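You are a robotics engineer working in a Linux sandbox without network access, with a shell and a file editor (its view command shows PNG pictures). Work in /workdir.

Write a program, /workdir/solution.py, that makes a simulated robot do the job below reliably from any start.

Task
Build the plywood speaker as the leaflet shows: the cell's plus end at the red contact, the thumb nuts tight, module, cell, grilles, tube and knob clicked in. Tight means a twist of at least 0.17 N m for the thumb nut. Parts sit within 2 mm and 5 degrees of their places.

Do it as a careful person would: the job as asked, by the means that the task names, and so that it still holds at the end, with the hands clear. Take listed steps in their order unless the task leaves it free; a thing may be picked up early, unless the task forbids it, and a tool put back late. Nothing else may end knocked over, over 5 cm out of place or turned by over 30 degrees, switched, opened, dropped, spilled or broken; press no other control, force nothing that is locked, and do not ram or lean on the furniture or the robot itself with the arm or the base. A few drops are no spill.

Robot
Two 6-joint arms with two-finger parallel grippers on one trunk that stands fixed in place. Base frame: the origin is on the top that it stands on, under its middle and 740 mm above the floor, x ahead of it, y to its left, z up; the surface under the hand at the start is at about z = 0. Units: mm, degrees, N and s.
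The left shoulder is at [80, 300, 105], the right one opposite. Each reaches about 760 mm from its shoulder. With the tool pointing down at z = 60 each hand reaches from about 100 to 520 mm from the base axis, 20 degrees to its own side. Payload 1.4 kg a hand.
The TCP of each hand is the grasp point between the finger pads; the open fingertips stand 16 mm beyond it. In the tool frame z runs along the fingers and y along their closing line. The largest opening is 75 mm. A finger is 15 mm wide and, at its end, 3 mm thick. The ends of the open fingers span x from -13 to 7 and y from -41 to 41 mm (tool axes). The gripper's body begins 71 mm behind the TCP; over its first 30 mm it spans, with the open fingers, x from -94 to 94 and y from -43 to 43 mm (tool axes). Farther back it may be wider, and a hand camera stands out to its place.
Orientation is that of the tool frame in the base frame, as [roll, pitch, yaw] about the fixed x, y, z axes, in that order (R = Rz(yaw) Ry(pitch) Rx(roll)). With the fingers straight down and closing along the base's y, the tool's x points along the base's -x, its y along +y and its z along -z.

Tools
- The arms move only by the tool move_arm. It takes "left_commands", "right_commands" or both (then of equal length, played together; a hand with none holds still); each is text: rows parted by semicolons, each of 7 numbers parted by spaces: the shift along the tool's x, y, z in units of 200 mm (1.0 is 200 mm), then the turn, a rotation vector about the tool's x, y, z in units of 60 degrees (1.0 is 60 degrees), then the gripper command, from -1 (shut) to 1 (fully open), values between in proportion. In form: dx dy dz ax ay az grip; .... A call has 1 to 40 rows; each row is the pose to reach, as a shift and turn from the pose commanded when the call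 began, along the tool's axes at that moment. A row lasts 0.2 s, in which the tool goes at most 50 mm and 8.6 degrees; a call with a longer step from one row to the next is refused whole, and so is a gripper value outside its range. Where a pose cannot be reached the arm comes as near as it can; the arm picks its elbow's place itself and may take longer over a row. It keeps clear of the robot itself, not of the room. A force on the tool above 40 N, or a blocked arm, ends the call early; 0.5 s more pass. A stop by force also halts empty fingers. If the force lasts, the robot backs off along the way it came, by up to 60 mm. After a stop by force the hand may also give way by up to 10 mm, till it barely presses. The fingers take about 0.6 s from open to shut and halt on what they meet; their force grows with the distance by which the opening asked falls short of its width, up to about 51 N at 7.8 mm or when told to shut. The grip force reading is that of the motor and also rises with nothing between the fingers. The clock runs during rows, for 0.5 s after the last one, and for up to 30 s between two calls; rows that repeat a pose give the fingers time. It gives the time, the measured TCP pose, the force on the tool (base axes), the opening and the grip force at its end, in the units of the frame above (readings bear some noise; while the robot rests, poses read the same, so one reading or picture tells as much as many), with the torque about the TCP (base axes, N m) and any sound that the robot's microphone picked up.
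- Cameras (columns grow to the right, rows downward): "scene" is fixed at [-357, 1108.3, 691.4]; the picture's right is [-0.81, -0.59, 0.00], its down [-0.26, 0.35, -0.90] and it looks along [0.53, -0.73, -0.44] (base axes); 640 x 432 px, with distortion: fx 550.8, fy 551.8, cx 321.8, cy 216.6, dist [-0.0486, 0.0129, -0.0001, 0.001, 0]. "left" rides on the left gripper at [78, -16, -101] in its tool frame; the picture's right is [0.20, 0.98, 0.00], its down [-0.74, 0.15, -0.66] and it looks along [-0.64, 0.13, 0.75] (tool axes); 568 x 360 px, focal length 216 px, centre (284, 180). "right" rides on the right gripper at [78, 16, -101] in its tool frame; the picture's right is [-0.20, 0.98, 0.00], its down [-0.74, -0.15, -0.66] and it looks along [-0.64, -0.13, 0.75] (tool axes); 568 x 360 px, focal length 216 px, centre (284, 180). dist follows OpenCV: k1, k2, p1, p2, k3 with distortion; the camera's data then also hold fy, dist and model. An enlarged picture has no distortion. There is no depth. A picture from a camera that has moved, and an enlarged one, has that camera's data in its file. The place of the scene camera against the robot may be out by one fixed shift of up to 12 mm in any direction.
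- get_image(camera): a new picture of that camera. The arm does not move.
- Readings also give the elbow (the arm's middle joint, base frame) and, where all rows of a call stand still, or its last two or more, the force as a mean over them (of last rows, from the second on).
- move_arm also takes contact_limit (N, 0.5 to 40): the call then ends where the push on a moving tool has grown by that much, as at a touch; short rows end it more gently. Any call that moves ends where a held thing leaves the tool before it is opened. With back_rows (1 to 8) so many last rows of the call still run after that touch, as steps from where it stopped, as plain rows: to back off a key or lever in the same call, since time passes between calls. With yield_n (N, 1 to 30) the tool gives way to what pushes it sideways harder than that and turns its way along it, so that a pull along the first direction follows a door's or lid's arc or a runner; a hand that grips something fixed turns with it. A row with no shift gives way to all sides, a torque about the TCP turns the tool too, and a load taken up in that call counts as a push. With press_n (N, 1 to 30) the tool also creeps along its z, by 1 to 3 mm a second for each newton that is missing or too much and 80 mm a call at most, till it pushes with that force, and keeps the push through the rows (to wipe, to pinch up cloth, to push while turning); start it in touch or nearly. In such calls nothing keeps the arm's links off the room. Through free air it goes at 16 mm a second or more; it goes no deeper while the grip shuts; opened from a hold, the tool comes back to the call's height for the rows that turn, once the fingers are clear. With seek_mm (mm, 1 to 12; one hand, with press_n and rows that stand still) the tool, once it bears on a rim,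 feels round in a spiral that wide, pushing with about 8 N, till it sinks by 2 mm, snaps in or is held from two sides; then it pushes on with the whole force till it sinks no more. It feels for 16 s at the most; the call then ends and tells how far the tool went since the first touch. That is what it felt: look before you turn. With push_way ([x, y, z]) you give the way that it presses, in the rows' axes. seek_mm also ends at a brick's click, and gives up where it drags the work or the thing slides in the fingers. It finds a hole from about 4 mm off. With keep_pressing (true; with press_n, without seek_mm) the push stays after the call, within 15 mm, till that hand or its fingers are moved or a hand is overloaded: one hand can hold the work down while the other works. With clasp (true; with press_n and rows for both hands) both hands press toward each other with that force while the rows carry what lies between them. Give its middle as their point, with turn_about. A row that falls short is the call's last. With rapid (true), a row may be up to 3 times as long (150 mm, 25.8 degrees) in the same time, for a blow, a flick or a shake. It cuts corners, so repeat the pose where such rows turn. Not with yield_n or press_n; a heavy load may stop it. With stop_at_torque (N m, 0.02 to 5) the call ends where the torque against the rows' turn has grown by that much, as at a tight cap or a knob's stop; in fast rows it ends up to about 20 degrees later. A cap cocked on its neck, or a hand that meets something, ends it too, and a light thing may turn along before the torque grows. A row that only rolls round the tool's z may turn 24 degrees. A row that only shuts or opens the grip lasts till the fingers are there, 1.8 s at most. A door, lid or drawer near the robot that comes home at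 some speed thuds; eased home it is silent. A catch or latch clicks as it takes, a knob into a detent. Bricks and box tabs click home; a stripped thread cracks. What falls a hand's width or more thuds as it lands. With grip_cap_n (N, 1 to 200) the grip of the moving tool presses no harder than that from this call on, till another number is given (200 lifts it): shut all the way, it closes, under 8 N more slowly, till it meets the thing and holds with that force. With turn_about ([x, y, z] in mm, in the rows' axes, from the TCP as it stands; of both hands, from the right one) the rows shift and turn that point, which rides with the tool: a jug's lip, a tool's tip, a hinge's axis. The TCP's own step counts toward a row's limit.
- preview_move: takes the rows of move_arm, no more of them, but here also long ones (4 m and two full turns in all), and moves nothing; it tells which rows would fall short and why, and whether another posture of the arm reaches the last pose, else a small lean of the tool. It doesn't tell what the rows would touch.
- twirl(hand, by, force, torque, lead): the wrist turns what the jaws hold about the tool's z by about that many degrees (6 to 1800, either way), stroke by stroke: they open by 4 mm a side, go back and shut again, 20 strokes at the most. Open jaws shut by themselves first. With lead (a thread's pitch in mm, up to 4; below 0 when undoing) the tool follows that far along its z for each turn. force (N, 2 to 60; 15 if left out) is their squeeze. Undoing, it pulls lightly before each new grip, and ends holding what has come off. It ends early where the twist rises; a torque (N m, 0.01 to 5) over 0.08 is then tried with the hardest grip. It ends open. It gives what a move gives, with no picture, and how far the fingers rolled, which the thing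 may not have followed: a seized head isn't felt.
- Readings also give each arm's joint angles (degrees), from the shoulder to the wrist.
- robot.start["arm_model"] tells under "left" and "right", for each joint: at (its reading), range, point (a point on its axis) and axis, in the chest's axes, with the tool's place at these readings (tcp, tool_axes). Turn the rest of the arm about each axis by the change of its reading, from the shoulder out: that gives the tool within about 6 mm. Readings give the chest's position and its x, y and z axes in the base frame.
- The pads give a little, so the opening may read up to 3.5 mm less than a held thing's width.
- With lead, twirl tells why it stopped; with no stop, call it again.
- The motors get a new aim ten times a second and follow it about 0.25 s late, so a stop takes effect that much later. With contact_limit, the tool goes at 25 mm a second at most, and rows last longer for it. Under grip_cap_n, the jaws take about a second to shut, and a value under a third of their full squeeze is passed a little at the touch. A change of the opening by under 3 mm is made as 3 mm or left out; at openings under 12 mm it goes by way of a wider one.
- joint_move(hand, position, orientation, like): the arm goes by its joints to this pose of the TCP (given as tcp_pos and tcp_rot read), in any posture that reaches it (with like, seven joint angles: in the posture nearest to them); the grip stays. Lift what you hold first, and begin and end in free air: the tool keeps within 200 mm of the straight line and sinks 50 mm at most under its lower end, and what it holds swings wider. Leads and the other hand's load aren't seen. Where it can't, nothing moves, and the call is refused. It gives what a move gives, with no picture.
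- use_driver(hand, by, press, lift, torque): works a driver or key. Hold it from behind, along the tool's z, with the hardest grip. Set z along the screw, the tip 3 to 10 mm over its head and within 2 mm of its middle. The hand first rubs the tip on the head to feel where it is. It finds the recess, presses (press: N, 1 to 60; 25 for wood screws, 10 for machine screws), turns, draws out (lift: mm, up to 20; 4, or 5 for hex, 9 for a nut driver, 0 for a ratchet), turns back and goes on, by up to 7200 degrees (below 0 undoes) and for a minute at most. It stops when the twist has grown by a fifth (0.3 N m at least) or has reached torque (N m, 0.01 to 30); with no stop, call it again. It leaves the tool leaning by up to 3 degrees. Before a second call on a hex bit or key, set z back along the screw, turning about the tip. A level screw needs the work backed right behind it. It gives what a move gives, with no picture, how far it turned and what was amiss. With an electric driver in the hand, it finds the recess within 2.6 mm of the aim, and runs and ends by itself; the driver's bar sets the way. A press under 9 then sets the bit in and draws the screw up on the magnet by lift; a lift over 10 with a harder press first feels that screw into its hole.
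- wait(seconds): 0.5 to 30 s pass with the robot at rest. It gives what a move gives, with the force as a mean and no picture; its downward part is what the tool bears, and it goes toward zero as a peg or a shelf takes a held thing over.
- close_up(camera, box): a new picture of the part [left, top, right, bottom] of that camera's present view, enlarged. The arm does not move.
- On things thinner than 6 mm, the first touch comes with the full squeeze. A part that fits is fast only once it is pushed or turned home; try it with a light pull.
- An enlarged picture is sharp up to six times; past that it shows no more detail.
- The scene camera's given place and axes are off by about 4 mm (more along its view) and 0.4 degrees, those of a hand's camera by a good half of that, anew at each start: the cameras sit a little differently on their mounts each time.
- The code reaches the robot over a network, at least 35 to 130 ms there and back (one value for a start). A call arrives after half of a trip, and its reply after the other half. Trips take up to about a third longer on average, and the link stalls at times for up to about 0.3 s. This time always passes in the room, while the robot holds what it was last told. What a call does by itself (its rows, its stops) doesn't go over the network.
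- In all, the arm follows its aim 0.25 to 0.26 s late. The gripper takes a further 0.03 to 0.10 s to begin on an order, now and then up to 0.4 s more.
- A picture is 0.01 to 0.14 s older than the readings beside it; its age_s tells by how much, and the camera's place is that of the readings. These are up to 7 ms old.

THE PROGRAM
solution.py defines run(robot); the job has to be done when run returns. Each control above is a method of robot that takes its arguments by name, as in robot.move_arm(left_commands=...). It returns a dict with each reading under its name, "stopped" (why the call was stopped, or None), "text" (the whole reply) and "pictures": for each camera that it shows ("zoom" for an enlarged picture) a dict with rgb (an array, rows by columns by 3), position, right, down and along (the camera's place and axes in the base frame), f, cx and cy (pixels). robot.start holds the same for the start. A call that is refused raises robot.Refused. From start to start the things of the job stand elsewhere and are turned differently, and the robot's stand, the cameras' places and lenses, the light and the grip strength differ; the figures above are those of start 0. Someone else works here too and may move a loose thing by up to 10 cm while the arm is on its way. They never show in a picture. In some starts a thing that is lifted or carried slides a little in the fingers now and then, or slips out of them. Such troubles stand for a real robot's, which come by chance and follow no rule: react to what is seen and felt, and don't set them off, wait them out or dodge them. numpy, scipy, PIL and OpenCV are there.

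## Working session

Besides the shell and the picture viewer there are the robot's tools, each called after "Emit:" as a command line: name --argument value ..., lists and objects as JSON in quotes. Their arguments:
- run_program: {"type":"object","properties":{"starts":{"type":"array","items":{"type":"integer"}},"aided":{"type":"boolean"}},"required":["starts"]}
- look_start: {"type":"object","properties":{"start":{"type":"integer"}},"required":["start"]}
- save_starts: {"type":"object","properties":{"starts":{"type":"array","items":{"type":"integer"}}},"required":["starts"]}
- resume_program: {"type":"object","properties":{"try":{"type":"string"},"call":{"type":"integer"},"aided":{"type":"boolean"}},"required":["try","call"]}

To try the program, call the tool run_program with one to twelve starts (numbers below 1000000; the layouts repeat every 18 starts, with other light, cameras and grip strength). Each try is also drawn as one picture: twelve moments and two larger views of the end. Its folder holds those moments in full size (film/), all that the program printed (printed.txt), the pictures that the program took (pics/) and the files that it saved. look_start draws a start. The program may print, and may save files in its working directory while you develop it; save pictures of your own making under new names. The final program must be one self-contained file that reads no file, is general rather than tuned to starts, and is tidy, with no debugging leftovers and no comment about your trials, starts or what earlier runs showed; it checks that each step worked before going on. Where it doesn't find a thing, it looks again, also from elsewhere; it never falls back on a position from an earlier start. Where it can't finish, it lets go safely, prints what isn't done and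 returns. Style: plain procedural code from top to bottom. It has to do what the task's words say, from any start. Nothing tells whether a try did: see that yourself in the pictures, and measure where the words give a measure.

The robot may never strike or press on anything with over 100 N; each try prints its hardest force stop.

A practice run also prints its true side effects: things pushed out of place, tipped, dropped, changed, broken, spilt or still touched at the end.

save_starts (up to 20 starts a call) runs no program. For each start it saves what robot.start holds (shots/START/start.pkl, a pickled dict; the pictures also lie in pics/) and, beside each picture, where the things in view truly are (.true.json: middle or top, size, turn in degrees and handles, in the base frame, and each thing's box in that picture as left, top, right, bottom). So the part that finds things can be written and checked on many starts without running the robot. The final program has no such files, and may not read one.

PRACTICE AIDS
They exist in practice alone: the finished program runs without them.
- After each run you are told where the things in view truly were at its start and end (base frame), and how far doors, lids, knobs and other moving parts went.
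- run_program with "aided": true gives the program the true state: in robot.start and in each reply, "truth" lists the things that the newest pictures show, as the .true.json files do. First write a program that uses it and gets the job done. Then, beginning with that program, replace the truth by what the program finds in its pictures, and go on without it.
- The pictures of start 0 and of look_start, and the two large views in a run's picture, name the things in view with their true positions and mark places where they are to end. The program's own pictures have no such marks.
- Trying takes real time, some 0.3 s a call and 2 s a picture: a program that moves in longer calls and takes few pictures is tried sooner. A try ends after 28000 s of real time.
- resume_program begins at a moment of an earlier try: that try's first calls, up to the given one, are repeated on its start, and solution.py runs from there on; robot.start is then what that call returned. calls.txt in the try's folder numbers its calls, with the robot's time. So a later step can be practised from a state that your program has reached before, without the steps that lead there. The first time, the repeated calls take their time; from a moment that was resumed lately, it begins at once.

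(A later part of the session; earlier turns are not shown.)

```bash
cd /workdir; cat src/s00_head.py src/s10_geom.py src/s20_arm.py src/s30_fit.py src/s35_filter.py
```

```text
"""Builds the plywood speaker, part by part, guided by the hand cameras."""
import itertools
import math
from types import SimpleNamespace

import cv2
import numpy as np
from scipy.spatial import ConvexHull
from scipy.spatial.transform import Rotation
# ---------------------------------------------------------------- geometry

inv = np.linalg.inv
norm = np.linalg.norm
DOWN = np.diag([-1.0, 1.0, -1.0])


def rx(deg):
    c, s = math.cos(math.radians(deg)), math.sin(math.radians(deg))
    return np.array([[1, 0, 0], [0, c, -s], [0, s, c]])


def ry(deg):
    c, s = math.cos(math.radians(deg)), math.sin(math.radians(deg))
    return np.array([[c, 0, s], [0, 1, 0], [-s, 0, c]])


def rz(deg):
    c, s = math.cos(math.radians(deg)), math.sin(math.radians(deg))
    return np.array([[c, -s, 0], [s, c, 0], [0, 0, 1]])


def pose(R=None, p=(0, 0, 0)):
    T = np.eye(4)
    if R is not None:
        T[:3, :3] = R
    T[:3, 3] = p
    return T


def shift(x=0.0, y=0.0, z=0.0):
    return pose(None, (x, y, z))


def apply(T, points):
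    return np.asarray(points, float) @ T[:3, :3].T + T[:3, 3]


def from_vector(v):
    """Pose from a shift (mm) and a rotation vector (degrees)."""
    return pose(cv2.Rodrigues(np.radians(np.asarray(v[3:], float)))[0], v[:3])


def to_vector(T):
    return np.r_[T[:3, 3], Rotation.from_matrix(T[:3, :3]).as_rotvec(degrees=True)]


def wrap(deg, period=360.0):
    return (deg + period / 2) % period - period / 2


def heading(v):
    return math.degrees(math.atan2(v[1], v[0]))


def angle_between(a, b):
    return math.degrees(math.atan2(norm(np.cross(a, b)), np.dot(a, b)))


def turn_onto(a, b):
    """The smallest rotation that takes direction a to direction b."""
    axis = np.cross(a, b)
    if norm(axis) < 1e-9:
        return np.eye(3)
    return from_vector(np.r_[0, 0, 0, axis / norm(axis) * angle_between(a, b)])[:3, :3]


def tool(p, yaw=0.0, tilt=0.0, roll=0.0):
    """Tool pose: fingers down, camera facing along yaw, fingertips swung forward by tilt."""
    return pose(rz(yaw) @ ry(-tilt) @ rx(roll) @ DOWN, p)
# ---------------------------------------------------------------- the arms as they are read and as they truly stand

SIDE = {"left": 1, "right": -1}
OTHER = {"left": "right", "right": "left"}
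LOWEST = np.array([-148, -88, 2, -88, 2, -118])
HIGHEST = np.array([173, 118, 175, 88, 178, 118])
WRIST_TO_TCP = np.array([44.0, 0.0, 166.2])
UPPER_ARM, FOREARM, FOREARM_BEND = 264.0, math.hypot(60, 245), math.atan2(60, 245)
STIFFNESS = np.array([80, 80, 80, 10, 10, 10]) * 1000 * (np.pi / 180) ** 2
BACKLASH = np.array([0.18, 0.1, 0.1, 0.1, 0.1, 0.1])
DRAG = np.array([[0.35, 1.0, 0.6, 0.6, 0.7, 0.75], [0.35, 1.0, 1.1, 0.5, 0.7, 0.7]])

OFFSET, CAMERA, SAG, PLAY = slice(0, 6), slice(6, 12), slice(12, 17), slice(17, 23)
FOOT, GAIN, STRAY = slice(23, 29), slice(29, 35), slice(35, 41)
ERROR_MEAN = np.r_[0, 0.2, 0, 0.3, -1, 0, np.zeros(6), 0.7, 0.6, 0.8, 1.6, -1.4,
                   -0.18, -0.04, -0.02, -0.04, -0.06, -0.03, np.zeros(18)]
ERROR_SIGMA = np.r_[0.8, 0.9, 0.9, 1.2, 1.2, 2.5, 3, 3, 3.5, 0.7, 0.7, 0.7, np.full(5, 0.8),
                    np.full(6, 0.05), 3, 3, 3, 0.7, 0.7, 0.3, np.full(6, 1.0), np.full(3, 0.35), np.full(3, 0.1)]


def shoulder(hand):
    return np.array([60.0, 300.0 * SIDE[hand], 105.0])


def forward(hand, q):
    """The tool's pose as it is read at joint angles q."""
    side, pitch = SIDE[hand], q[1] + q[2] + q[3] - 180
    swing = rz(-side * q[0])
    wrist = [20, 0, 0] + ry(q[1])[:, 2] * UPPER_ARM + ry(q[1] + q[2]) @ [-60, 0, 245] - ry(pitch)[:, 2] * 74
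    R = swing @ ry(pitch) @ rx(side * (q[4] - 90)) @ rz(side * q[5]) @ DOWN
    return pose(R, shoulder(hand) + swing @ wrist + R @ WRIST_TO_TCP)


def inverse(hand, T):
    """Joint angles for one tool pose or a stack of them; a stretched elbow stands for out of reach."""
    side, D = SIDE[hand], T[..., :3, :3] @ DOWN
    x, y, z = np.moveaxis(T[..., :3, 3] - T[..., :3, :3] @ WRIST_TO_TCP - shoulder(hand), -1, 0)
    swing = np.arctan2(y, x)
    c, s = np.cos(swing)[..., None], np.sin(swing)[..., None]
    ahead, across = c * D[..., 0, :] + s * D[..., 1, :], c * D[..., 1, :] - s * D[..., 0, :]
    pitch = np.arctan2(ahead[..., 2], D[..., 2, 2])
    out, up = np.hypot(x, y) - 20 + 74 * np.sin(pitch), z + 74 * np.cos(pitch)
    bend = np.arccos(np.clip((out ** 2 + up ** 2 - UPPER_ARM ** 2 - FOREARM ** 2) / (2 * UPPER_ARM * FOREARM), -1, 1))
    lean = np.arctan2(out, up) - np.arctan2(FOREARM * np.sin(bend), UPPER_ARM + FOREARM * np.cos(bend))
    elbow = bend + FOREARM_BEND
    return np.degrees(np.stack([-side * swing, lean, elbow, pitch + np.pi - lean - elbow,
                                np.pi / 2 - side * np.arcsin(np.clip(across[..., 2], -1, 1)),
                                side * np.arctan2(across[..., 0], across[..., 1])], axis=-1))


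def room(q):
    """Degrees left to the nearest joint limit, or to an elbow that is too straight."""
    return np.minimum(np.minimum(q - LOWEST, HIGHEST - q).min(axis=-1), q[..., 2] - 35)


def jacobian(hand, q):
    """The tool's shift and turn, in base axes, for one degree of each joint."""
    T = forward(hand, q)
    moves = np.array([to_vector(inv(T) @ forward(hand, q + 0.01 * e)) * 100 for e in np.eye(6)]).T
    return np.vstack([T[:3, :3] @ moves[:3], T[:3, :3] @ moves[3:]])


def joint_errors(q, play, errors):
    """How far the links truly stand from the motors' readings."""
    angles = np.stack([q[..., 1], q[..., 1] + q[..., 2] - 13.8, q[..., 1:4].sum(-1), q[..., 4] - 90], axis=-1)
    a, b, c, d, e = errors[SAG]
    levers = np.array([[0, a, 0, 0, 0, 0], [0, b, c, 0, 0, 0], [0, 0, 0, d, 0, 0], [0, 0, 0, 0, e, 0]])
    return (errors[OFFSET] + (np.sin(np.radians(angles)) - [0, 1, 0, 0]) @ levers + errors[PLAY] * play
            + errors[GAIN] * (q - [55, 10, 90, 75, 90, -30]) / 100)


def foot_error(hand, errors):
    foot = shift(*shoulder(hand)[:2])
    return foot @ from_vector(errors[FOOT]) @ inv(foot)


def true_tool(arm, q=None, errors=None):
    """Where the tool truly is, at the present joint readings or at q."""
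    q, errors = arm.q if q is None else q, arm.errors if errors is None else errors
    links = forward(arm.hand, q + joint_errors(q, arm.play, errors))
    return foot_error(arm.hand, errors) @ links @ from_vector(errors[STRAY])


def camera_mount(arm, errors=None):
    return arm.mount @ from_vector((arm.errors if errors is None else errors)[CAMERA])


def true_camera(arm, errors=None):
    return true_tool(arm, None, errors) @ camera_mount(arm, errors)


def joints_for(arm, T):
    """The joint readings at which the tool truly has pose T (or a stack of poses)."""
    links = inverse(arm.hand, inv(foot_error(arm.hand, arm.errors)) @ T @ inv(from_vector(arm.errors[STRAY])))
    q = links
    for _ in range(2):
        q = links - joint_errors(q, arm.play, arm.errors)
    return q


def read_pose(reading, hand):
    R = Rotation.from_euler("xyz", reading[hand + "_tcp_rot"], degrees=True).as_matrix()
    return pose(R, reading[hand + "_tcp_pos"])


def picture_pose(pic):
    axes = np.array([pic["right"], pic["down"], pic["along"]]).T
    return pose(Rotation.from_matrix(axes).as_matrix(), pic["position"])
# ---------------------------------------------------------------- shapes and their fit to pictures

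def new_shape():
    """A shape is a set of edge samples, of round bodies, of convex solids and of coloured patches."""
    return {"points": np.zeros((0, 3)), "tangents": np.zeros((0, 3)), "rounds": [], "solids": [], "corners": [],
            "patches": []}


def add_samples(shape, points, tangents):
    shape["points"] = np.vstack([shape["points"], points])
    shape["tangents"] = np.vstack([shape["tangents"], tangents])


def add_line(shape, a, b, step=3.0):
    a, b = np.array(a, float), np.array(b, float)
    n = max(1, int(norm(b - a) / step))
    add_samples(shape, a + np.outer((np.arange(n) + 0.5) / n, b - a), np.tile((b - a) / norm(b - a), (n, 1)))


def add_rectangle(shape, x0, x1, y0, y1, z, step=3.0):
    corners = [(x0, y0, z), (x1, y0, z), (x1, y1, z), (x0, y1, z)]
    for k in range(4):
        add_line(shape, corners[k - 1], corners[k], step)


def add_circle(shape, x, y, z, radius, step=2.0):
    a = np.linspace(0, 2 * np.pi, max(8, int(2 * np.pi * radius / step)), endpoint=False)
    add_samples(shape, np.c_[x + radius * np.cos(a), y + radius * np.sin(a), z + 0 * a],
                np.c_[-np.sin(a), np.cos(a), 0 * a])


def add_solid(shape, corners):
    planes = np.unique(np.round(ConvexHull(corners).equations, 5), axis=0)
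    shape["solids"].append(planes)
    shape["corners"].append(np.array(corners, float))


def add_box(shape, xs, ys, zs, edges=True, step=3.0):
    add_solid(shape, [(x, y, z) for x in xs for y in ys for z in zs])
    if edges:
        for z in zs:
            add_rectangle(shape, *xs, *ys, z, step)
        for x in xs:
            for y in ys:
                add_line(shape, (x, y, zs[0]), (x, y, zs[1]), step)


def add_round(shape, z0, r0, z1, r1, x=0.0, y=0.0, step=2.0, outline=True):
    """A cylinder or cone about a vertical axis, seen by its outline."""
    a = np.linspace(0, 2 * np.pi, 20, endpoint=False)
    add_solid(shape, np.vstack([np.c_[x + r * np.cos(a), y + r * np.sin(a), z + 0 * a]
                                for z, r in ((z0, r0), (z1, r1))]))
    if outline:
        shape["rounds"].append((x, y, z0, r0, z1, r1, step))


def hidden(solids, eye, points, margin):
    """Which points lie behind or inside one of the solids, each grown by margin."""
    if not solids:
        return np.zeros(len(points), bool)
    planes = np.vstack(solids)
    starts = np.cumsum([0] + [len(s) for s in solids[:-1]])
    at_eye = planes[:, :3] @ eye + planes[:, 3] - margin
    slope = (points - eye) @ planes[:, :3].T
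    slope[np.abs(slope) < 1e-9] = 1e-9
    t = -at_eye / slope
    enter = np.maximum.reduceat(np.where(slope < 0, t, 0), starts, axis=1)
    leave = np.minimum.reduceat(np.where(slope > 0, t, 1), starts, axis=1)
    return (np.maximum(enter, 0) < np.minimum(leave, 1)).any(axis=1)


def project(pic, points):
    """Array coordinates of points given in the camera's frame."""
    depth = np.maximum(points[..., 2:], 1.0)
    return points[..., :2] / depth * pic["f"] + [pic["cx"] - 0.5, pic["cy"] - 0.5]


def visible_edges(pic, shape, T, blockers=(), border=4):
    """Edge samples of the shape at pose T (camera frame) that the picture should show."""
    eye = inv(T)[:3, 3]
    points, tangents = [shape["points"]], [shape["tangents"]]
    for x, y, z0, r0, z1, r1, step in shape["rounds"]:
        reach = (r0 + (r1 - r0) / (z1 - z0) * (eye[2] - z0)) / max(math.hypot(eye[0] - x, eye[1] - y), 1e-6)
        for side in (-1, 1) if abs(reach) < 1 else ():
            a = math.atan2(eye[1] - y, eye[0] - x) + side * math.acos(reach)
            ends = np.array([[x + r * math.cos(a), y + r * math.sin(a), z] for z, r in ((z0, r0), (z1, r1))])
            n = max(1, int(abs(z1 - z0) / step))
            points.append(ends[0] + np.outer((np.arange(n) + 0.5) / n, ends[1] - ends[0]))
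            tangents.append(np.tile((ends[1] - ends[0]) / norm(ends[1] - ends[0]), (n, 1)))
    points, tangents = np.vstack(points), np.vstack(tangents)
    seen = apply(T, points)
    uv = project(pic, seen)
    height, width = pic["rgb"].shape[:2]
    keep = (seen[:, 2] > 20) & (uv > border).all(1) & (uv < [width - 1 - border, height - 1 - border]).all(1)
    keep[keep] = ~hidden(shape["solids"], eye, points[keep], -0.12)
    for other, U, margin in blockers:
        keep[keep] = ~hidden(other["solids"], inv(U)[:3, 3], apply(inv(U), seen[keep]), margin)
    return points[keep], tangents[keep]


def linearise(pic, T, points, tangents):
    """Picture places, picture normals and the places' derivatives by a small motion of the shape."""
    R, seen = T[:3, :3], apply(T, points)
    uv = project(pic, seen)
    along = project(pic, seen + 0.05 * tangents @ R.T) - uv
    normals = along[:, ::-1] * [-1, 1] / np.maximum(norm(along, axis=1, keepdims=True), 1e-9)
    lens = np.zeros((len(points), 2, 3))
    lens[:, 0, 0] = lens[:, 1, 1] = 1
    lens[:, :, 2] = -seen[:, :2] / seen[:, 2:]
    by_shift = (lens * (pic["f"] / seen[:, 2, None, None])) @ R
    by_turn = np.cross(points[:, None, :], by_shift) * (np.pi / 180)
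    return uv, normals, np.concatenate([by_shift, by_turn], axis=2)


def tones(pic):
    """Brightness and two colour channels in which an edge's step hardly depends on the light."""
    if "tones" not in pic:
        rgb = cv2.GaussianBlur(pic["rgb"].astype(np.float32), (0, 0), 0.8)
        mix = np.array([[0.3, 0.5, 0.2], [0.9, -0.9, 0], [0.35, 0.35, -0.7]], np.float32)
        pic["tones"] = (np.sqrt(rgb + 6) / 5) @ mix.T
    return pic["tones"]


def edge_distances(pic):
    """For eight directions, each pixel's distance from the nearest edge that faces that way."""
    if "distances" not in pic:
        smooth = cv2.GaussianBlur(tones(pic), (0, 0), 0.7)
        gx, gy = cv2.Sobel(smooth, cv2.CV_32F, 1, 0) / 8, cv2.Sobel(smooth, cv2.CV_32F, 0, 1) / 8
        xx, yy, xy = (gx * gx).sum(2), (gy * gy).sum(2), (gx * gy).sum(2)
        angle, size = 0.5 * np.arctan2(2 * xy, xx - yy), np.sqrt(xx + yy)
        level = max(0.016, 3.0 * float(np.median(size))) * 2000
        edges = cv2.Canny((2000 * size * np.cos(angle)).astype(np.int16), (2000 * size * np.sin(angle)).astype(np.int16),
                          level, 1.6 * level, L2gradient=True) > 0
        way = angle[edges] * 8 / np.pi
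        maps = []
        for k in range(8):
            free = np.ones(edges.shape, np.uint8)
            free[edges] = np.abs(wrap(way - k, 8)) > 0.95
            maps.append(np.minimum(cv2.distanceTransform(free, cv2.DIST_L2, 3), 99))
        pic["distances"] = np.array(maps)
    return pic["distances"]


def edge_offsets(pic, uv, normals, reach):
    """Along each normal, the offsets and weights of the edges within reach."""
    steps = np.arange(-reach - 2, reach + 3, dtype=np.float32)
    grid = uv[:, None] + steps[None, :, None] * normals[:, None]
    profile = 0
    for side in (-2.4, -1.2, 0, 1.2, 2.4):
        at = (grid + side * (normals[:, ::-1] * [-1, 1])[:, None]).astype(np.float32)
        profile = profile + cv2.remap(tones(pic), at, None, cv2.INTER_LINEAR, borderMode=cv2.BORDER_REPLICATE) / 5
    size = norm(profile[:, 2:] - profile[:, :-2], axis=2) / 2
    left, mid, right = size[:, :-2], size[:, 1:-1], size[:, 2:]
    peak = (mid > left) & (mid >= right)
    offsets = steps[2:-2] + np.where(peak, 0.5 * (right - left) / np.maximum(2 * mid - left - right, 1e-9), 0)
    return offsets, peak * mid ** 3 / (mid ** 3 + 0.022 ** 3)


def refine(pic, shape, T, guess, weight, blockers, widths=(2.5, 1.5, 1.0, 0.8)):
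    """Pull pose T onto the picture's edges, held to the guess by the given information matrix."""
    result = {"T": T, "share": 0.0, "count": 0.0, "info": np.zeros((6, 6))}
    for n, width in enumerate(widths):
        if n % 2 == 0:
            points, tangents = visible_edges(pic, shape, T, blockers)
            if len(points) < 6:
                return result
        uv, normals, motion = linearise(pic, T, points, tangents)
        rows = np.einsum("ni,nij->nj", normals, motion)
        offsets, strength = edge_offsets(pic, uv, normals, int(3 * width + 2))
        off, step = to_vector(inv(guess) @ T), np.zeros(6)
        for _ in range(4):
            match = strength * np.exp(-0.5 * ((offsets - (rows @ step)[:, None]) / width) ** 2)
            match /= match.sum(1, keepdims=True) + 0.15
            info = (rows.T * match.sum(1)) @ rows / width ** 2
            step = np.linalg.solve(info + weight, rows.T @ (match * offsets).sum(1) / width ** 2 - weight @ off)
        T = T @ from_vector(step)
    found = (strength * np.exp(-0.5 * ((offsets - (rows @ step)[:, None]) / 1.0) ** 2)).max(1)
    return {"T": T, "share": float(found.mean()), "count": float(found.sum()), "info": info}


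def search(pic, shape, guess, spread, blockers, keep=4):
    """The most promising poses among random ones around the guess (covariance spread)."""
    points, tangents = visible_edges(pic, shape, guess, blockers)
    if len(points) < 6:
        return []
    random = np.random.default_rng(1)
    chosen = random.permutation(len(points))[:160]
    points, tangents = points[chosen], tangents[chosen]
    uv, normals, motion = linearise(pic, guess, points, tangents)
    maps = edge_distances(pic)
    way = np.round(np.arctan2(normals[:, 1], normals[:, 0]) * 8 / np.pi).astype(int) % 8
    root = np.linalg.cholesky(spread)
    flat = motion.reshape(-1, 6) @ root
    gains, axes = np.linalg.eigh(flat.T @ flat / len(points))
    gains = np.sqrt(np.maximum(gains, 1e-9))
    if gains.max() < 1.5:
        return []

    def scores(trials, width):
        moves = trials @ (root @ axes).T
        turns = Rotation.from_rotvec(moves[:, 3:], degrees=True).as_matrix()
        turns = (guess[:3, :3] @ turns).transpose(0, 2, 1).astype(np.float32)
        at = project(pic, points.astype(np.float32) @ turns + apply(guess, moves[:, :3])[:, None].astype(np.float32))
        u = np.clip(at[..., 0] + 0.5, 0, maps.shape[2] - 1).astype(int)
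        v = np.clip(at[..., 1] + 0.5, 0, maps.shape[1] - 1).astype(int)
        return (1 / (1 + (maps[way, v, u] / width) ** 2)).mean(1) - 0.002 * (trials ** 2).sum(1)

    width = max(gains.max() / 4, 1.5)
    trials = random.normal(size=(3000, 6)) * 1.15
    while True:
        ranked = trials[np.argsort(-scores(trials, width))]
        best = []
        for trial in ranked[:400]:
            if sum(norm((trial - b) * gains) < 2.5 * width for b in best) < 2 and len(best) < 30:
                best.append(trial)
        best = np.array(best)
        if width <= 1.2:
            break
        jitter = random.normal(size=(30, len(best), 6)) * np.minimum(0.5, 0.6 * width / gains)
        trials = np.vstack([best, (best + jitter).reshape(-1, 6)])
        width = max(width * 0.75, 1.2)
    distinct = []
    for trial in best:
        if all(norm((trial - d) * gains) > 3 for d in distinct):
            distinct.append(trial)
    return [guess @ from_vector(root @ axes @ trial) for trial in distinct[:keep]]


def fit(pic, shape, guess, spread, blockers=(), firmness=1):
    """Find the shape near the guess (camera frame); spread holds sigmas or a covariance in its own frame."""
    spread = np.diag(np.square(spread)).astype(float) if np.ndim(spread) == 1 else spread
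    weight = inv(spread)
    results = [refine(pic, shape, T, guess, firmness * weight, blockers)
               for T in [guess] + search(pic, shape, guess, spread, blockers)]

    def merit(result):
        off = to_vector(inv(guess) @ result["T"])
        return result["share"] * result["count"] ** 0.3 * (1 - 0.004 * off @ weight @ off)

    return max(results, key=merit)
# ---------------------------------------------------------------- learning the arms' errors from landmarks

SLOTS = {"left": slice(0, 41), "right": slice(41, 82), "board": slice(82, 88), "cabinet": slice(88, 94),
         "panel": slice(94, 100)}
FIT_FLOOR = np.diag(np.square([0.15, 0.15, 0.15, 0.06, 0.06, 0.06]))


def new_world(robot):
    """All that the program knows: the arms, the things found and one covariance for arms and landmarks."""
    w = SimpleNamespace(robot=robot, reading=robot.start, arms={}, things=[], marks={}, cov=np.eye(100),
                        surveyed=False, clicks=0)
    for hand in SIDE:
        T = read_pose(robot.start, hand)
        q = inverse(hand, T)
        w.arms[hand] = SimpleNamespace(hand=hand, q=q, aim=q, sure=False, play=np.zeros(6), grip=1.0, gap=75.0,
                                       held=None, balance=None, errors=ERROR_MEAN.copy(), drag=DRAG.copy(),
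                                       mount=inv(T) @ picture_pose(robot.start["pictures"][hand]))
        w.cov[SLOTS[hand], SLOTS[hand]] = np.diag(ERROR_SIGMA ** 2)
    return w


def take_reading(w, reading):
    """Note the joints; the part of an arm's error that no model explains changes as the arm moves."""
    w.reading = reading
    for hand, arm in w.arms.items():
        q = inverse(hand, read_pose(reading, hand))
        kept = math.exp(-np.maximum(np.abs(q - arm.q) - 0.1, 0).sum() / 25)
        arm.play = np.clip(arm.play + (q - arm.q) / BACKLASH, -1, 1)
        arm.q, arm.gap = q, reading[hand + "_finger_gap"]
        stray = np.arange(100)[SLOTS[hand]][STRAY]
        arm.errors[STRAY] *= kept
        w.cov[stray] *= kept
        w.cov[:, stray] *= kept
        w.cov[stray, stray] += (1 - kept ** 2) * ERROR_SIGMA[STRAY] ** 2
    return reading


def loosen(w, name, sigmas, forget=False):
    """A landmark may have moved by so much; with forget, nothing else is known of it."""
    if forget:
        w.cov[SLOTS[name]] = 0
        w.cov[:, SLOTS[name]] = 0
    w.cov[SLOTS[name], SLOTS[name]] += np.diag(np.square(sigmas))


def expected(w, arm, name):
    """The pose in the camera's frame of a landmark or of the fingers, and its derivatives by the unknowns."""
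    def seen(errors):
        if name == "fingers":
            return inv(camera_mount(arm, errors))
        return inv(true_camera(arm, errors)) @ w.marks[name].pose

    guess, H = seen(arm.errors), np.zeros((6, 100))
    back = inv(guess)
    moved = np.array([back @ seen(arm.errors + 0.01 * e) for e in np.eye(41)])
    H[:3, SLOTS[arm.hand]] = moved[:, :3, 3].T * 100
    H[3:, SLOTS[arm.hand]] = Rotation.from_matrix(moved[:, :3, :3]).as_rotvec(degrees=True).T * 100
    if name != "fingers":
        H[:, SLOTS[name]] = np.eye(6)
    return guess, H


def fit_noise(found):
    return inv(found["info"] / 4 + 1e-6 * np.eye(6)) + FIT_FLOOR


def learn(w, arm, name, found):
    """One iterated Kalman step with a landmark's fit."""
    errors = {hand: other.errors for hand, other in w.arms.items()}
    poses = {key: thing.pose for key, thing in w.marks.items()}
    step = np.zeros(100)
    for _ in range(2):
        guess, H = expected(w, arm, name)
        gain = w.cov @ H.T @ inv(H @ w.cov @ H.T + fit_noise(found))
        step = gain @ (to_vector(inv(guess) @ found["T"]) + H @ step)
        for hand, other in w.arms.items():
            other.errors = errors[hand] + step[SLOTS[hand]]
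        for key, thing in w.marks.items():
            thing.pose = poses[key] @ from_vector(step[SLOTS[key]])
    rest = np.eye(100) - gain @ H
    w.cov = rest @ w.cov @ rest.T + gain @ fit_noise(found) @ gain.T
```

```bash
cd /workdir; cat src/s40_shapes.py src/s45_colours.py
```

```text
# ---------------------------------------------------------------- the parts' shapes

def cabinet_shape(closed):
    """Origin in the middle of the rim; +x points to the red contact, +y to the cell's side."""
    s = new_shape()
    add_rectangle(s, -135, 135, -52, 52, 0, 3)
    add_rectangle(s, -135, 135, -52, 52, -52, 8)
    for a, b in CORNERS:
        add_line(s, (135 * a, 52 * b, -52), (135 * a, 52 * b, 0), 4)
        add_round(s, 5 * closed, 2.45, 13, 2.45, 123 * a, 40 * b)
    if closed:
        add_box(s, (-135, 135), (-52, 52), (-52, 5), edges=False)
        add_round(s, 5, 3, 16.5, 3, 0, -24, 1)
        add_panel_face(s, 5)
        return s
    add_box(s, (-135, 135), (-52, 52), (-52, -45.8), edges=False)
    add_box(s, (-12.8, 12.8), (-16, -10), (-45.7, -22.3), edges=False)
    add_rectangle(s, -12.8, 12.8, -16, -10, -22.3, 2)
    for a in (-1, 1):
        add_box(s, (-135, 135), (46 * a, 52 * a), (-52, 0), edges=False)
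        add_box(s, (129 * a, 135 * a), (-52, 52), (-52, 0), edges=False)
        for z, step in ((0, 3), (-45.7, 8)):
            add_line(s, (-116, 46 * a, z), (116, 46 * a, z), step)
            add_line(s, (129 * a, -33, z), (129 * a, 33, z), step)
        add_box(s, (34.4 * a, 36.5 * a), (12, 32), (-45.7, -26), edges=False)
        add_rectangle(s, 34.4 * a, 36.5 * a, 12, 32, -26, 2)
        for y in (12, 32):
            add_line(s, (35.4 * a, y, -45.7), (35.4 * a, y, -26), 3)
        add_circle(s, 19 * a, -34, -22, 3.5)
    for a, b in CORNERS:
        add_box(s, (117 * a, 129 * a), (34 * b, 46 * b), (-45.7, -0.2), edges=False)
        for end in ((117 * a, 46 * b, -0.2), (129 * a, 34 * b, -0.2), (117 * a, 34 * b, -45.7)):
            add_line(s, (117 * a, 34 * b, -0.2), end, 3)
        add_box(s, (38 * a, 50 * a), (41.6 * b, 46 * b), (-45.7, -1.2), edges=False)
        for x0, x1 in ((37.5, 39.7), (48.3, 50.5)):
            add_rectangle(s, x0 * a, x1 * a, 41.4 * b, 46 * b, -1, 2)
    return s


def add_panel_face(s, z):
    for a in (-1, 1):
        add_line(s, (-131, 52 * a, z), (131, 52 * a, z))
        add_line(s, (135 * a, -48, z), (135 * a, 48, z))
        add_circle(s, 84 * a, 0, z, 22.4)
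    add_circle(s, 0, 22, z, 11.3)
    add_circle(s, 0, -24, z, 4.1, 1.5)


def panel_shape():
    s = new_shape()
    add_box(s, (-135, 135), (-52, 52), (-5, 0), edges=False)
    add_panel_face(s, 0)
    add_rectangle(s, -135, 135, -52, 52, -5, 5)
    for a, b in CORNERS:
        add_circle(s, 123 * a, 40 * b, 0, 2.75, 1.2)
    return s


def turned_shape(outline, circles, step):
    """A round part from its outline and its circles, both as (z, radius), with the origin in its top."""
    s = new_shape()
    for upper, lower in zip(outline, outline[1:]):
        if upper[0] != lower[0]:
            add_round(s, *lower, *upper, step=step)
    for z, radius in circles:
        add_circle(s, 0, 0, z, radius, step)
    return s


def module_shape():
    """Origin in the top of the circuit board, under the shaft."""
    s = new_shape()
    add_box(s, (-24, 24), (-16, 16), (-1.6, 0), edges=False)
    for a in (-1, 1):
        add_line(s, (-22, 16 * a, 0), (22, 16 * a, 0), 1)
        add_line(s, (24 * a, -14, 0), (24 * a, 14, 0), 1)
        add_circle(s, 19 * a, -10, 0, 1.9, 0.8)
    add_box(s, (-6.4, 6.4), (-6.4, 6.4), (0, 12), step=1.5)
    add_round(s, 12, 3, 37, 3, step=1.5)
    add_box(s, (-21.7, -10.7), (4.4, 14.3), (0, 8.8), step=2)
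    for x, y, radius, z in ((13.8, 8.9, 3.3, 12.1), (19, 0, 2.7, 8.5)):
        add_round(s, 0, radius, z, radius, x, y)
        add_circle(s, x, y, z, radius, 1.2)
    return s


def partition_shape():
    s = new_shape()
    add_box(s, (-2, 2), (-45.5, 45.5), (-46, 0), step=2)
    return s


def board_shape():
    """The project board with its fixed holders; origin in the middle of the mat, x away from the robot."""
    s = new_shape()
    add_box(s, (-160, 160), (-360, 360), (-11, -1), edges=False)
    add_rectangle(s, -156, 156, -356, 356, 0, 5)
    add_rectangle(s, -159.7, 159.7, -359.3, 359.3, -1, 7)
    for y in (200, 260):
        add_box(s, (-50, 50), (y - 6.4, y + 6.4), (0, 11), step=4)
    for y in (200, 285):
        add_round(s, 0, 21, 7.4, 21, 108, y, 3)
        add_circle(s, 108, y, 7.4, 21, 3)
        add_circle(s, 108, y, 7.4, 16.6, 3)
    for y in (275, 315):
        for xs, height in (((-121, -99), 2), ((-121.5, -119), 11), ((-101, -98.5), 11)):
            add_box(s, xs, (y - 1.5, y + 1.5), (0, height), edges=False)
    for x, y in ((-115, -200), (-115, -255), (-60, -200), (-60, -255)):
        add_round(s, 0, 2.2, 5, 1.5, x, y, outline=False)
    add_box(s, (-126, -94), (181, 229), (0, 8), edges=False)
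    add_box(s, (-4.3, 24.3), (-219.3, -190.7), (0, 9.4), step=4)
    return s


def fingers_shape(gap):
    """The fingers, and the rail that they run on, in the tool's frame."""
    s = new_shape()
    for side in (-1, 1):
        inner, outer, back = (np.array(line) * [1, side, 1] + [0, side * gap / 2, 0] for line in FINGER_LINES)
        for line in (inner, outer, back):
            add_line(s, line[0], line[1], 1.5)
            add_line(s, line[1], line[2], 2)
        add_line(s, inner[0], outer[0], 0.6)
        add_line(s, inner[0], back[0], 1.5)
        add_solid(s, [line[k] for line in (inner, outer, back) for k in (0, 1)])
        add_solid(s, [line[k] for line in (inner, outer, back) for k in (1, 2)] + [back[2] + [-49, 0, -23]])
    add_box(s, (-98, 14), (-62, 62), (-90, -48), edges=False)
    return s


CORNERS = ((-1, -1), (-1, 1), (1, -1), (1, 1))
FINGER_LINES = (((7, 0, 16), (7, 0.27, 0), (7.7, 3.16, -50)),
                ((7, 2.87, 16), (7, 7.66, -11.1), (7.7, 20.8, -44)),
                ((-4.5, 0, 16), (-22.9, 0.27, -6), (-49, 3.16, -27)))
SHAPES = {
    "board": board_shape(),
    "cabinet": cabinet_shape(False),
    "speaker": cabinet_shape(True),
    "panel": panel_shape(),
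    "module": module_shape(),
    "partition": partition_shape(),
    "cell": turned_shape([(32.5, 9), (-32.5, 9)], [(32.5, 9), (-32.5, 9)], 1.0),
    "nut": turned_shape([(0, 10.8), (-10, 10.8), (-10, 6), (-15, 6)], [(0, 10.8), (0, 2.75), (-10, 10.8)], 1.0),
    "driver": turned_shape([(0, 26), (-6, 26), (-6, 21), (-22, 16), (-34, 16)],
                           [(0, 26), (-6, 26), (0, 22.3), (0, 18.5), (-34, 16)], 2.0),
    "grille": turned_shape([(0, 29.5), (-10, 29.5)],
                           [(0, 29.5), (0, 29.45), (-10, 29.5), (0, 26.6), (0, 22.4), (0, 15.2), (0, 9.6)], 2.0),
    "tube": turned_shape([(0, 15), (-7, 15), (-7, 11.2), (-30, 11.2)], [(0, 15), (-7, 15), (0, 9.5)], 1.0),
    "knob": turned_shape([(0, 9.5), (-1.5, 11), (-16.5, 11)], [(0, 9.5), (-1.5, 11), (-16.5, 11)], 1.0),
}
# ---------------------------------------------------------------- the parts' colours and ways of lying

def paint(kind, colour, points, normals=(0, 0, 1)):
    points = np.array(points, float)
    SHAPES[kind]["patches"].append((colour, points, np.broadcast_to(normals, points.shape)))


def paint_ring(kind, colour, z, radius, count, slope=90):
    """A ring of colour whose faces look up by slope."""
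    ways = np.array([rz(a)[:, 0] for a in np.arange(count) * 360 / count])
    normals = ways * math.cos(math.radians(slope)) + [0, 0, math.sin(math.radians(slope))]
    paint(kind, colour, ways * radius + [0, 0, z], normals)


def frame_points(half_x, half_y, z, step):
    along_x = [(x, side * half_y, z) for x in np.linspace(-half_x, half_x, int(2 * half_x / step) + 1) for side in (-1, 1)]
    return along_x + [(side * half_x, y, z) for y in np.linspace(-half_y, half_y, int(2 * half_y / step) + 1) for side in (-1, 1)]


def paint_parts():
    paint("board", "mat", frame_points(146, 346, 0, 30))
    paint("board", "not mat", frame_points(174, 374, -11, 30))
    paint("cabinet", "wood", frame_points(131, 48, 0, 16) + [(x, y, -20) for x in (-100, -70, 70, 100) for y in (-20, 20)])
    for z, facing in ((0, -1), (-60, 1)):
        beside = np.array(frame_points(147, 64, z, 24))
        paint("cabinet", "not wood", beside, np.trunc(beside / [147, 64, 99]) * facing + [0, 0, 0.25])
    paint("speaker", "teal", frame_points(112, 46, 5, 16))
    paint("panel", "teal", frame_points(130, 47, 0, 18) + [(x, y, 0) for x in (-50, -25, 25, 50) for y in (-25, 0, 25)])
    paint("panel", "not teal", frame_points(145, 62, 0, 28) + [(x, y, 0) for x in (-90, -78, 78, 90) for y in (-6, 6)])
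    for side in (-1, 1):
        paint("partition", "wood", [(2 * side, y, z) for y in (-41, -20, 0, 20, 41) for z in (-5, -19, -33)], (side, 0, 0))
    paint("partition", "wood", [(0, y, 0) for y in (-42, -20, 0, 20, 42)])
    paint("module", "green", [(4.6 * a, 4.6 * b, 12) for a, b in CORNERS] * 3)
    paint("module", "blue", [(-21, -4, 0), (-13, -13, 0), (-12, -2, 0), (0, -13, 0), (12, -13, 0), (12, -6, 0),
                             (22, -14, 0), (-22, -14, 0), (22, 13, 0), (0, 14, 0), (-6, 13, 0), (6, 13, 0)])
    paint("module", "dark", [(-16.2 + 3 * a, 9.3 + 3 * b, 8) for a, b in CORNERS])
    for z in (-29, -18, -7, 4, 13):
        paint_ring("cell", "purple", z, 8, 8, 0)
    for z in (21, 25, 29):
        paint_ring("cell", "not purple", z, 8, 8, 0)
    paint_ring("nut", "gold", 0, 7.5, 10)
    paint_ring("nut", "gold", -5, 10, 10, 0)
    paint_ring("nut", "gold", -10, 8.5, 10, -90)
    paint_ring("driver", "dark", 0, 23.5, 12)
    paint_ring("driver", "gold", -2, 12.5, 12)
    paint_ring("driver", "dark", -3, 25.5, 12, 0)
    paint_ring("driver", "dark", -12, 19, 12, -20)
    paint_ring("driver", "dark", -6, 23.5, 12, -90)
    paint_ring("driver", "not dark", -34, 8, 8, -90)
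    paint_ring("grille", "dark", 0, 27.5, 16)
    paint_ring("grille", "not dark", -10, 38, 16)
    paint_ring("grille", "dark", 0, 2, 3)
    paint_ring("grille", "dark", -5, 29, 16, 0)
    paint_ring("grille", "dark", -10, 28, 16, -90)
    paint_ring("tube", "red", 0, 12.5, 12)
    paint_ring("tube", "red", -3.5, 14.5, 10, 0)
    paint_ring("tube", "red", -16, 11, 10, 0)
    paint_ring("knob", "white", 0, 6.5, 8)
    paint_ring("knob", "white", 0, 2, 3)


paint_parts()

# For each kind: how many there are, the turn about its z after which it looks the same (0: any), and the
# ways in which it rests, as a tilt about its y axis and the height of its origin over the ground.
KINDS = {
    "board": (1, 360, [(0, 11)]),
    "panel": (1, 360, [(0, 15)]),
    "cabinet": (1, 360, [(0, 60)]),
    "module": (1, 360, [(0, 10)]),
    "cell": (1, 0, [(90, 10)]),
    "tube": (1, 0, [(0, 30)]),
    "nut": (4, 0, [(0, 15)]),
    "partition": (2, 180, [(0, 46)]),
    "driver": (2, 0, [(0, 34), (69, 26)]),
    "grille": (2, 0, [(0, 10), (19, 8)]),
    "knob": (1, 0, [(0, 16.5)]),
}


def white_balance(pic):
    """Channel gains that put neutral half way between the bluish mat and the beige table."""
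    logs = np.log(cv2.GaussianBlur(pic["rgb"].astype(np.float32), (0, 0), 2)[:200].reshape(-1, 3) + 4)
    tints = logs - logs.mean(1, keepdims=True)
    plain = (np.abs(tints).max(1) < 0.2) & (logs.mean(1) > np.percentile(logs.mean(1), 45))
    tints = tints[plain][np.argsort(tints[plain, 2] - tints[plain, 0])]
    share = len(tints) // 5
    return np.exp(-(np.median(tints[:share], axis=0) + np.median(tints[-share:], axis=0)) / 2)


def colour_map(pic, colour):
    """How well each pixel matches the colour, from 0 to 1."""
    if colour.startswith("not "):
        return 1 - colour_map(pic, colour[4:])
    if "colours" not in pic:
        raw = cv2.GaussianBlur(pic["rgb"].astype(np.float32), (0, 0), 1.2)
        rgb = raw * pic["balance"].astype(np.float32) + 3
        hue, strength, value = cv2.split(cv2.cvtColor(rgb, cv2.COLOR_RGB2HSV))
        light = rgb.mean(2)
        level = np.percentile(light, 80)
        plain = (strength < 0.3) & (light > 0.5 * level)
        reach = pic["f"] / 14
        around = cv2.blur(light * plain, (int(3 * reach),) * 2) / (cv2.blur(plain.astype(np.float32), (int(3 * reach),) * 2) + 1e-3)

        def ramp(x, start, end):
            return np.clip((x - start) / (end - start), 0, 1)

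        def hues(low, high, least):
            return ramp(np.abs(wrap(hue - (low + high) / 2)), (high - low) / 2 + 8, (high - low) / 2) * ramp(strength, least - 0.1, least)

        glare = 0.7 * ramp(raw.max(2), 235, 250)
        pic["colours"] = {
            "teal": hues(162, 195, 0.35), "wood": hues(20, 42, 0.33), "red": hues(-12, 10, 0.5),
            "purple": hues(255, 295, 0.3), "green": hues(100, 165, 0.25),
            "gold": np.maximum(hues(35, 62, 0.58), glare),
            "blue": np.maximum(0.5 * (hues(205, 245, 0.35) + hues(205, 245, 0.16)), glare),
            "dark": ramp(value / level, 0.6, 0.45) * ramp(strength, 0.5, 0.4),
            "white": ramp(light / (around + 1.0), 1.08, 1.2) * ramp(strength, 0.3, 0.2), "plain": plain,
            "mat": ramp(np.log(rgb[..., 2] / rgb[..., 0]), -0.03, 0.03) * ramp(strength, 0.35, 0.25),
        }
    return pic["colours"][colour]
```

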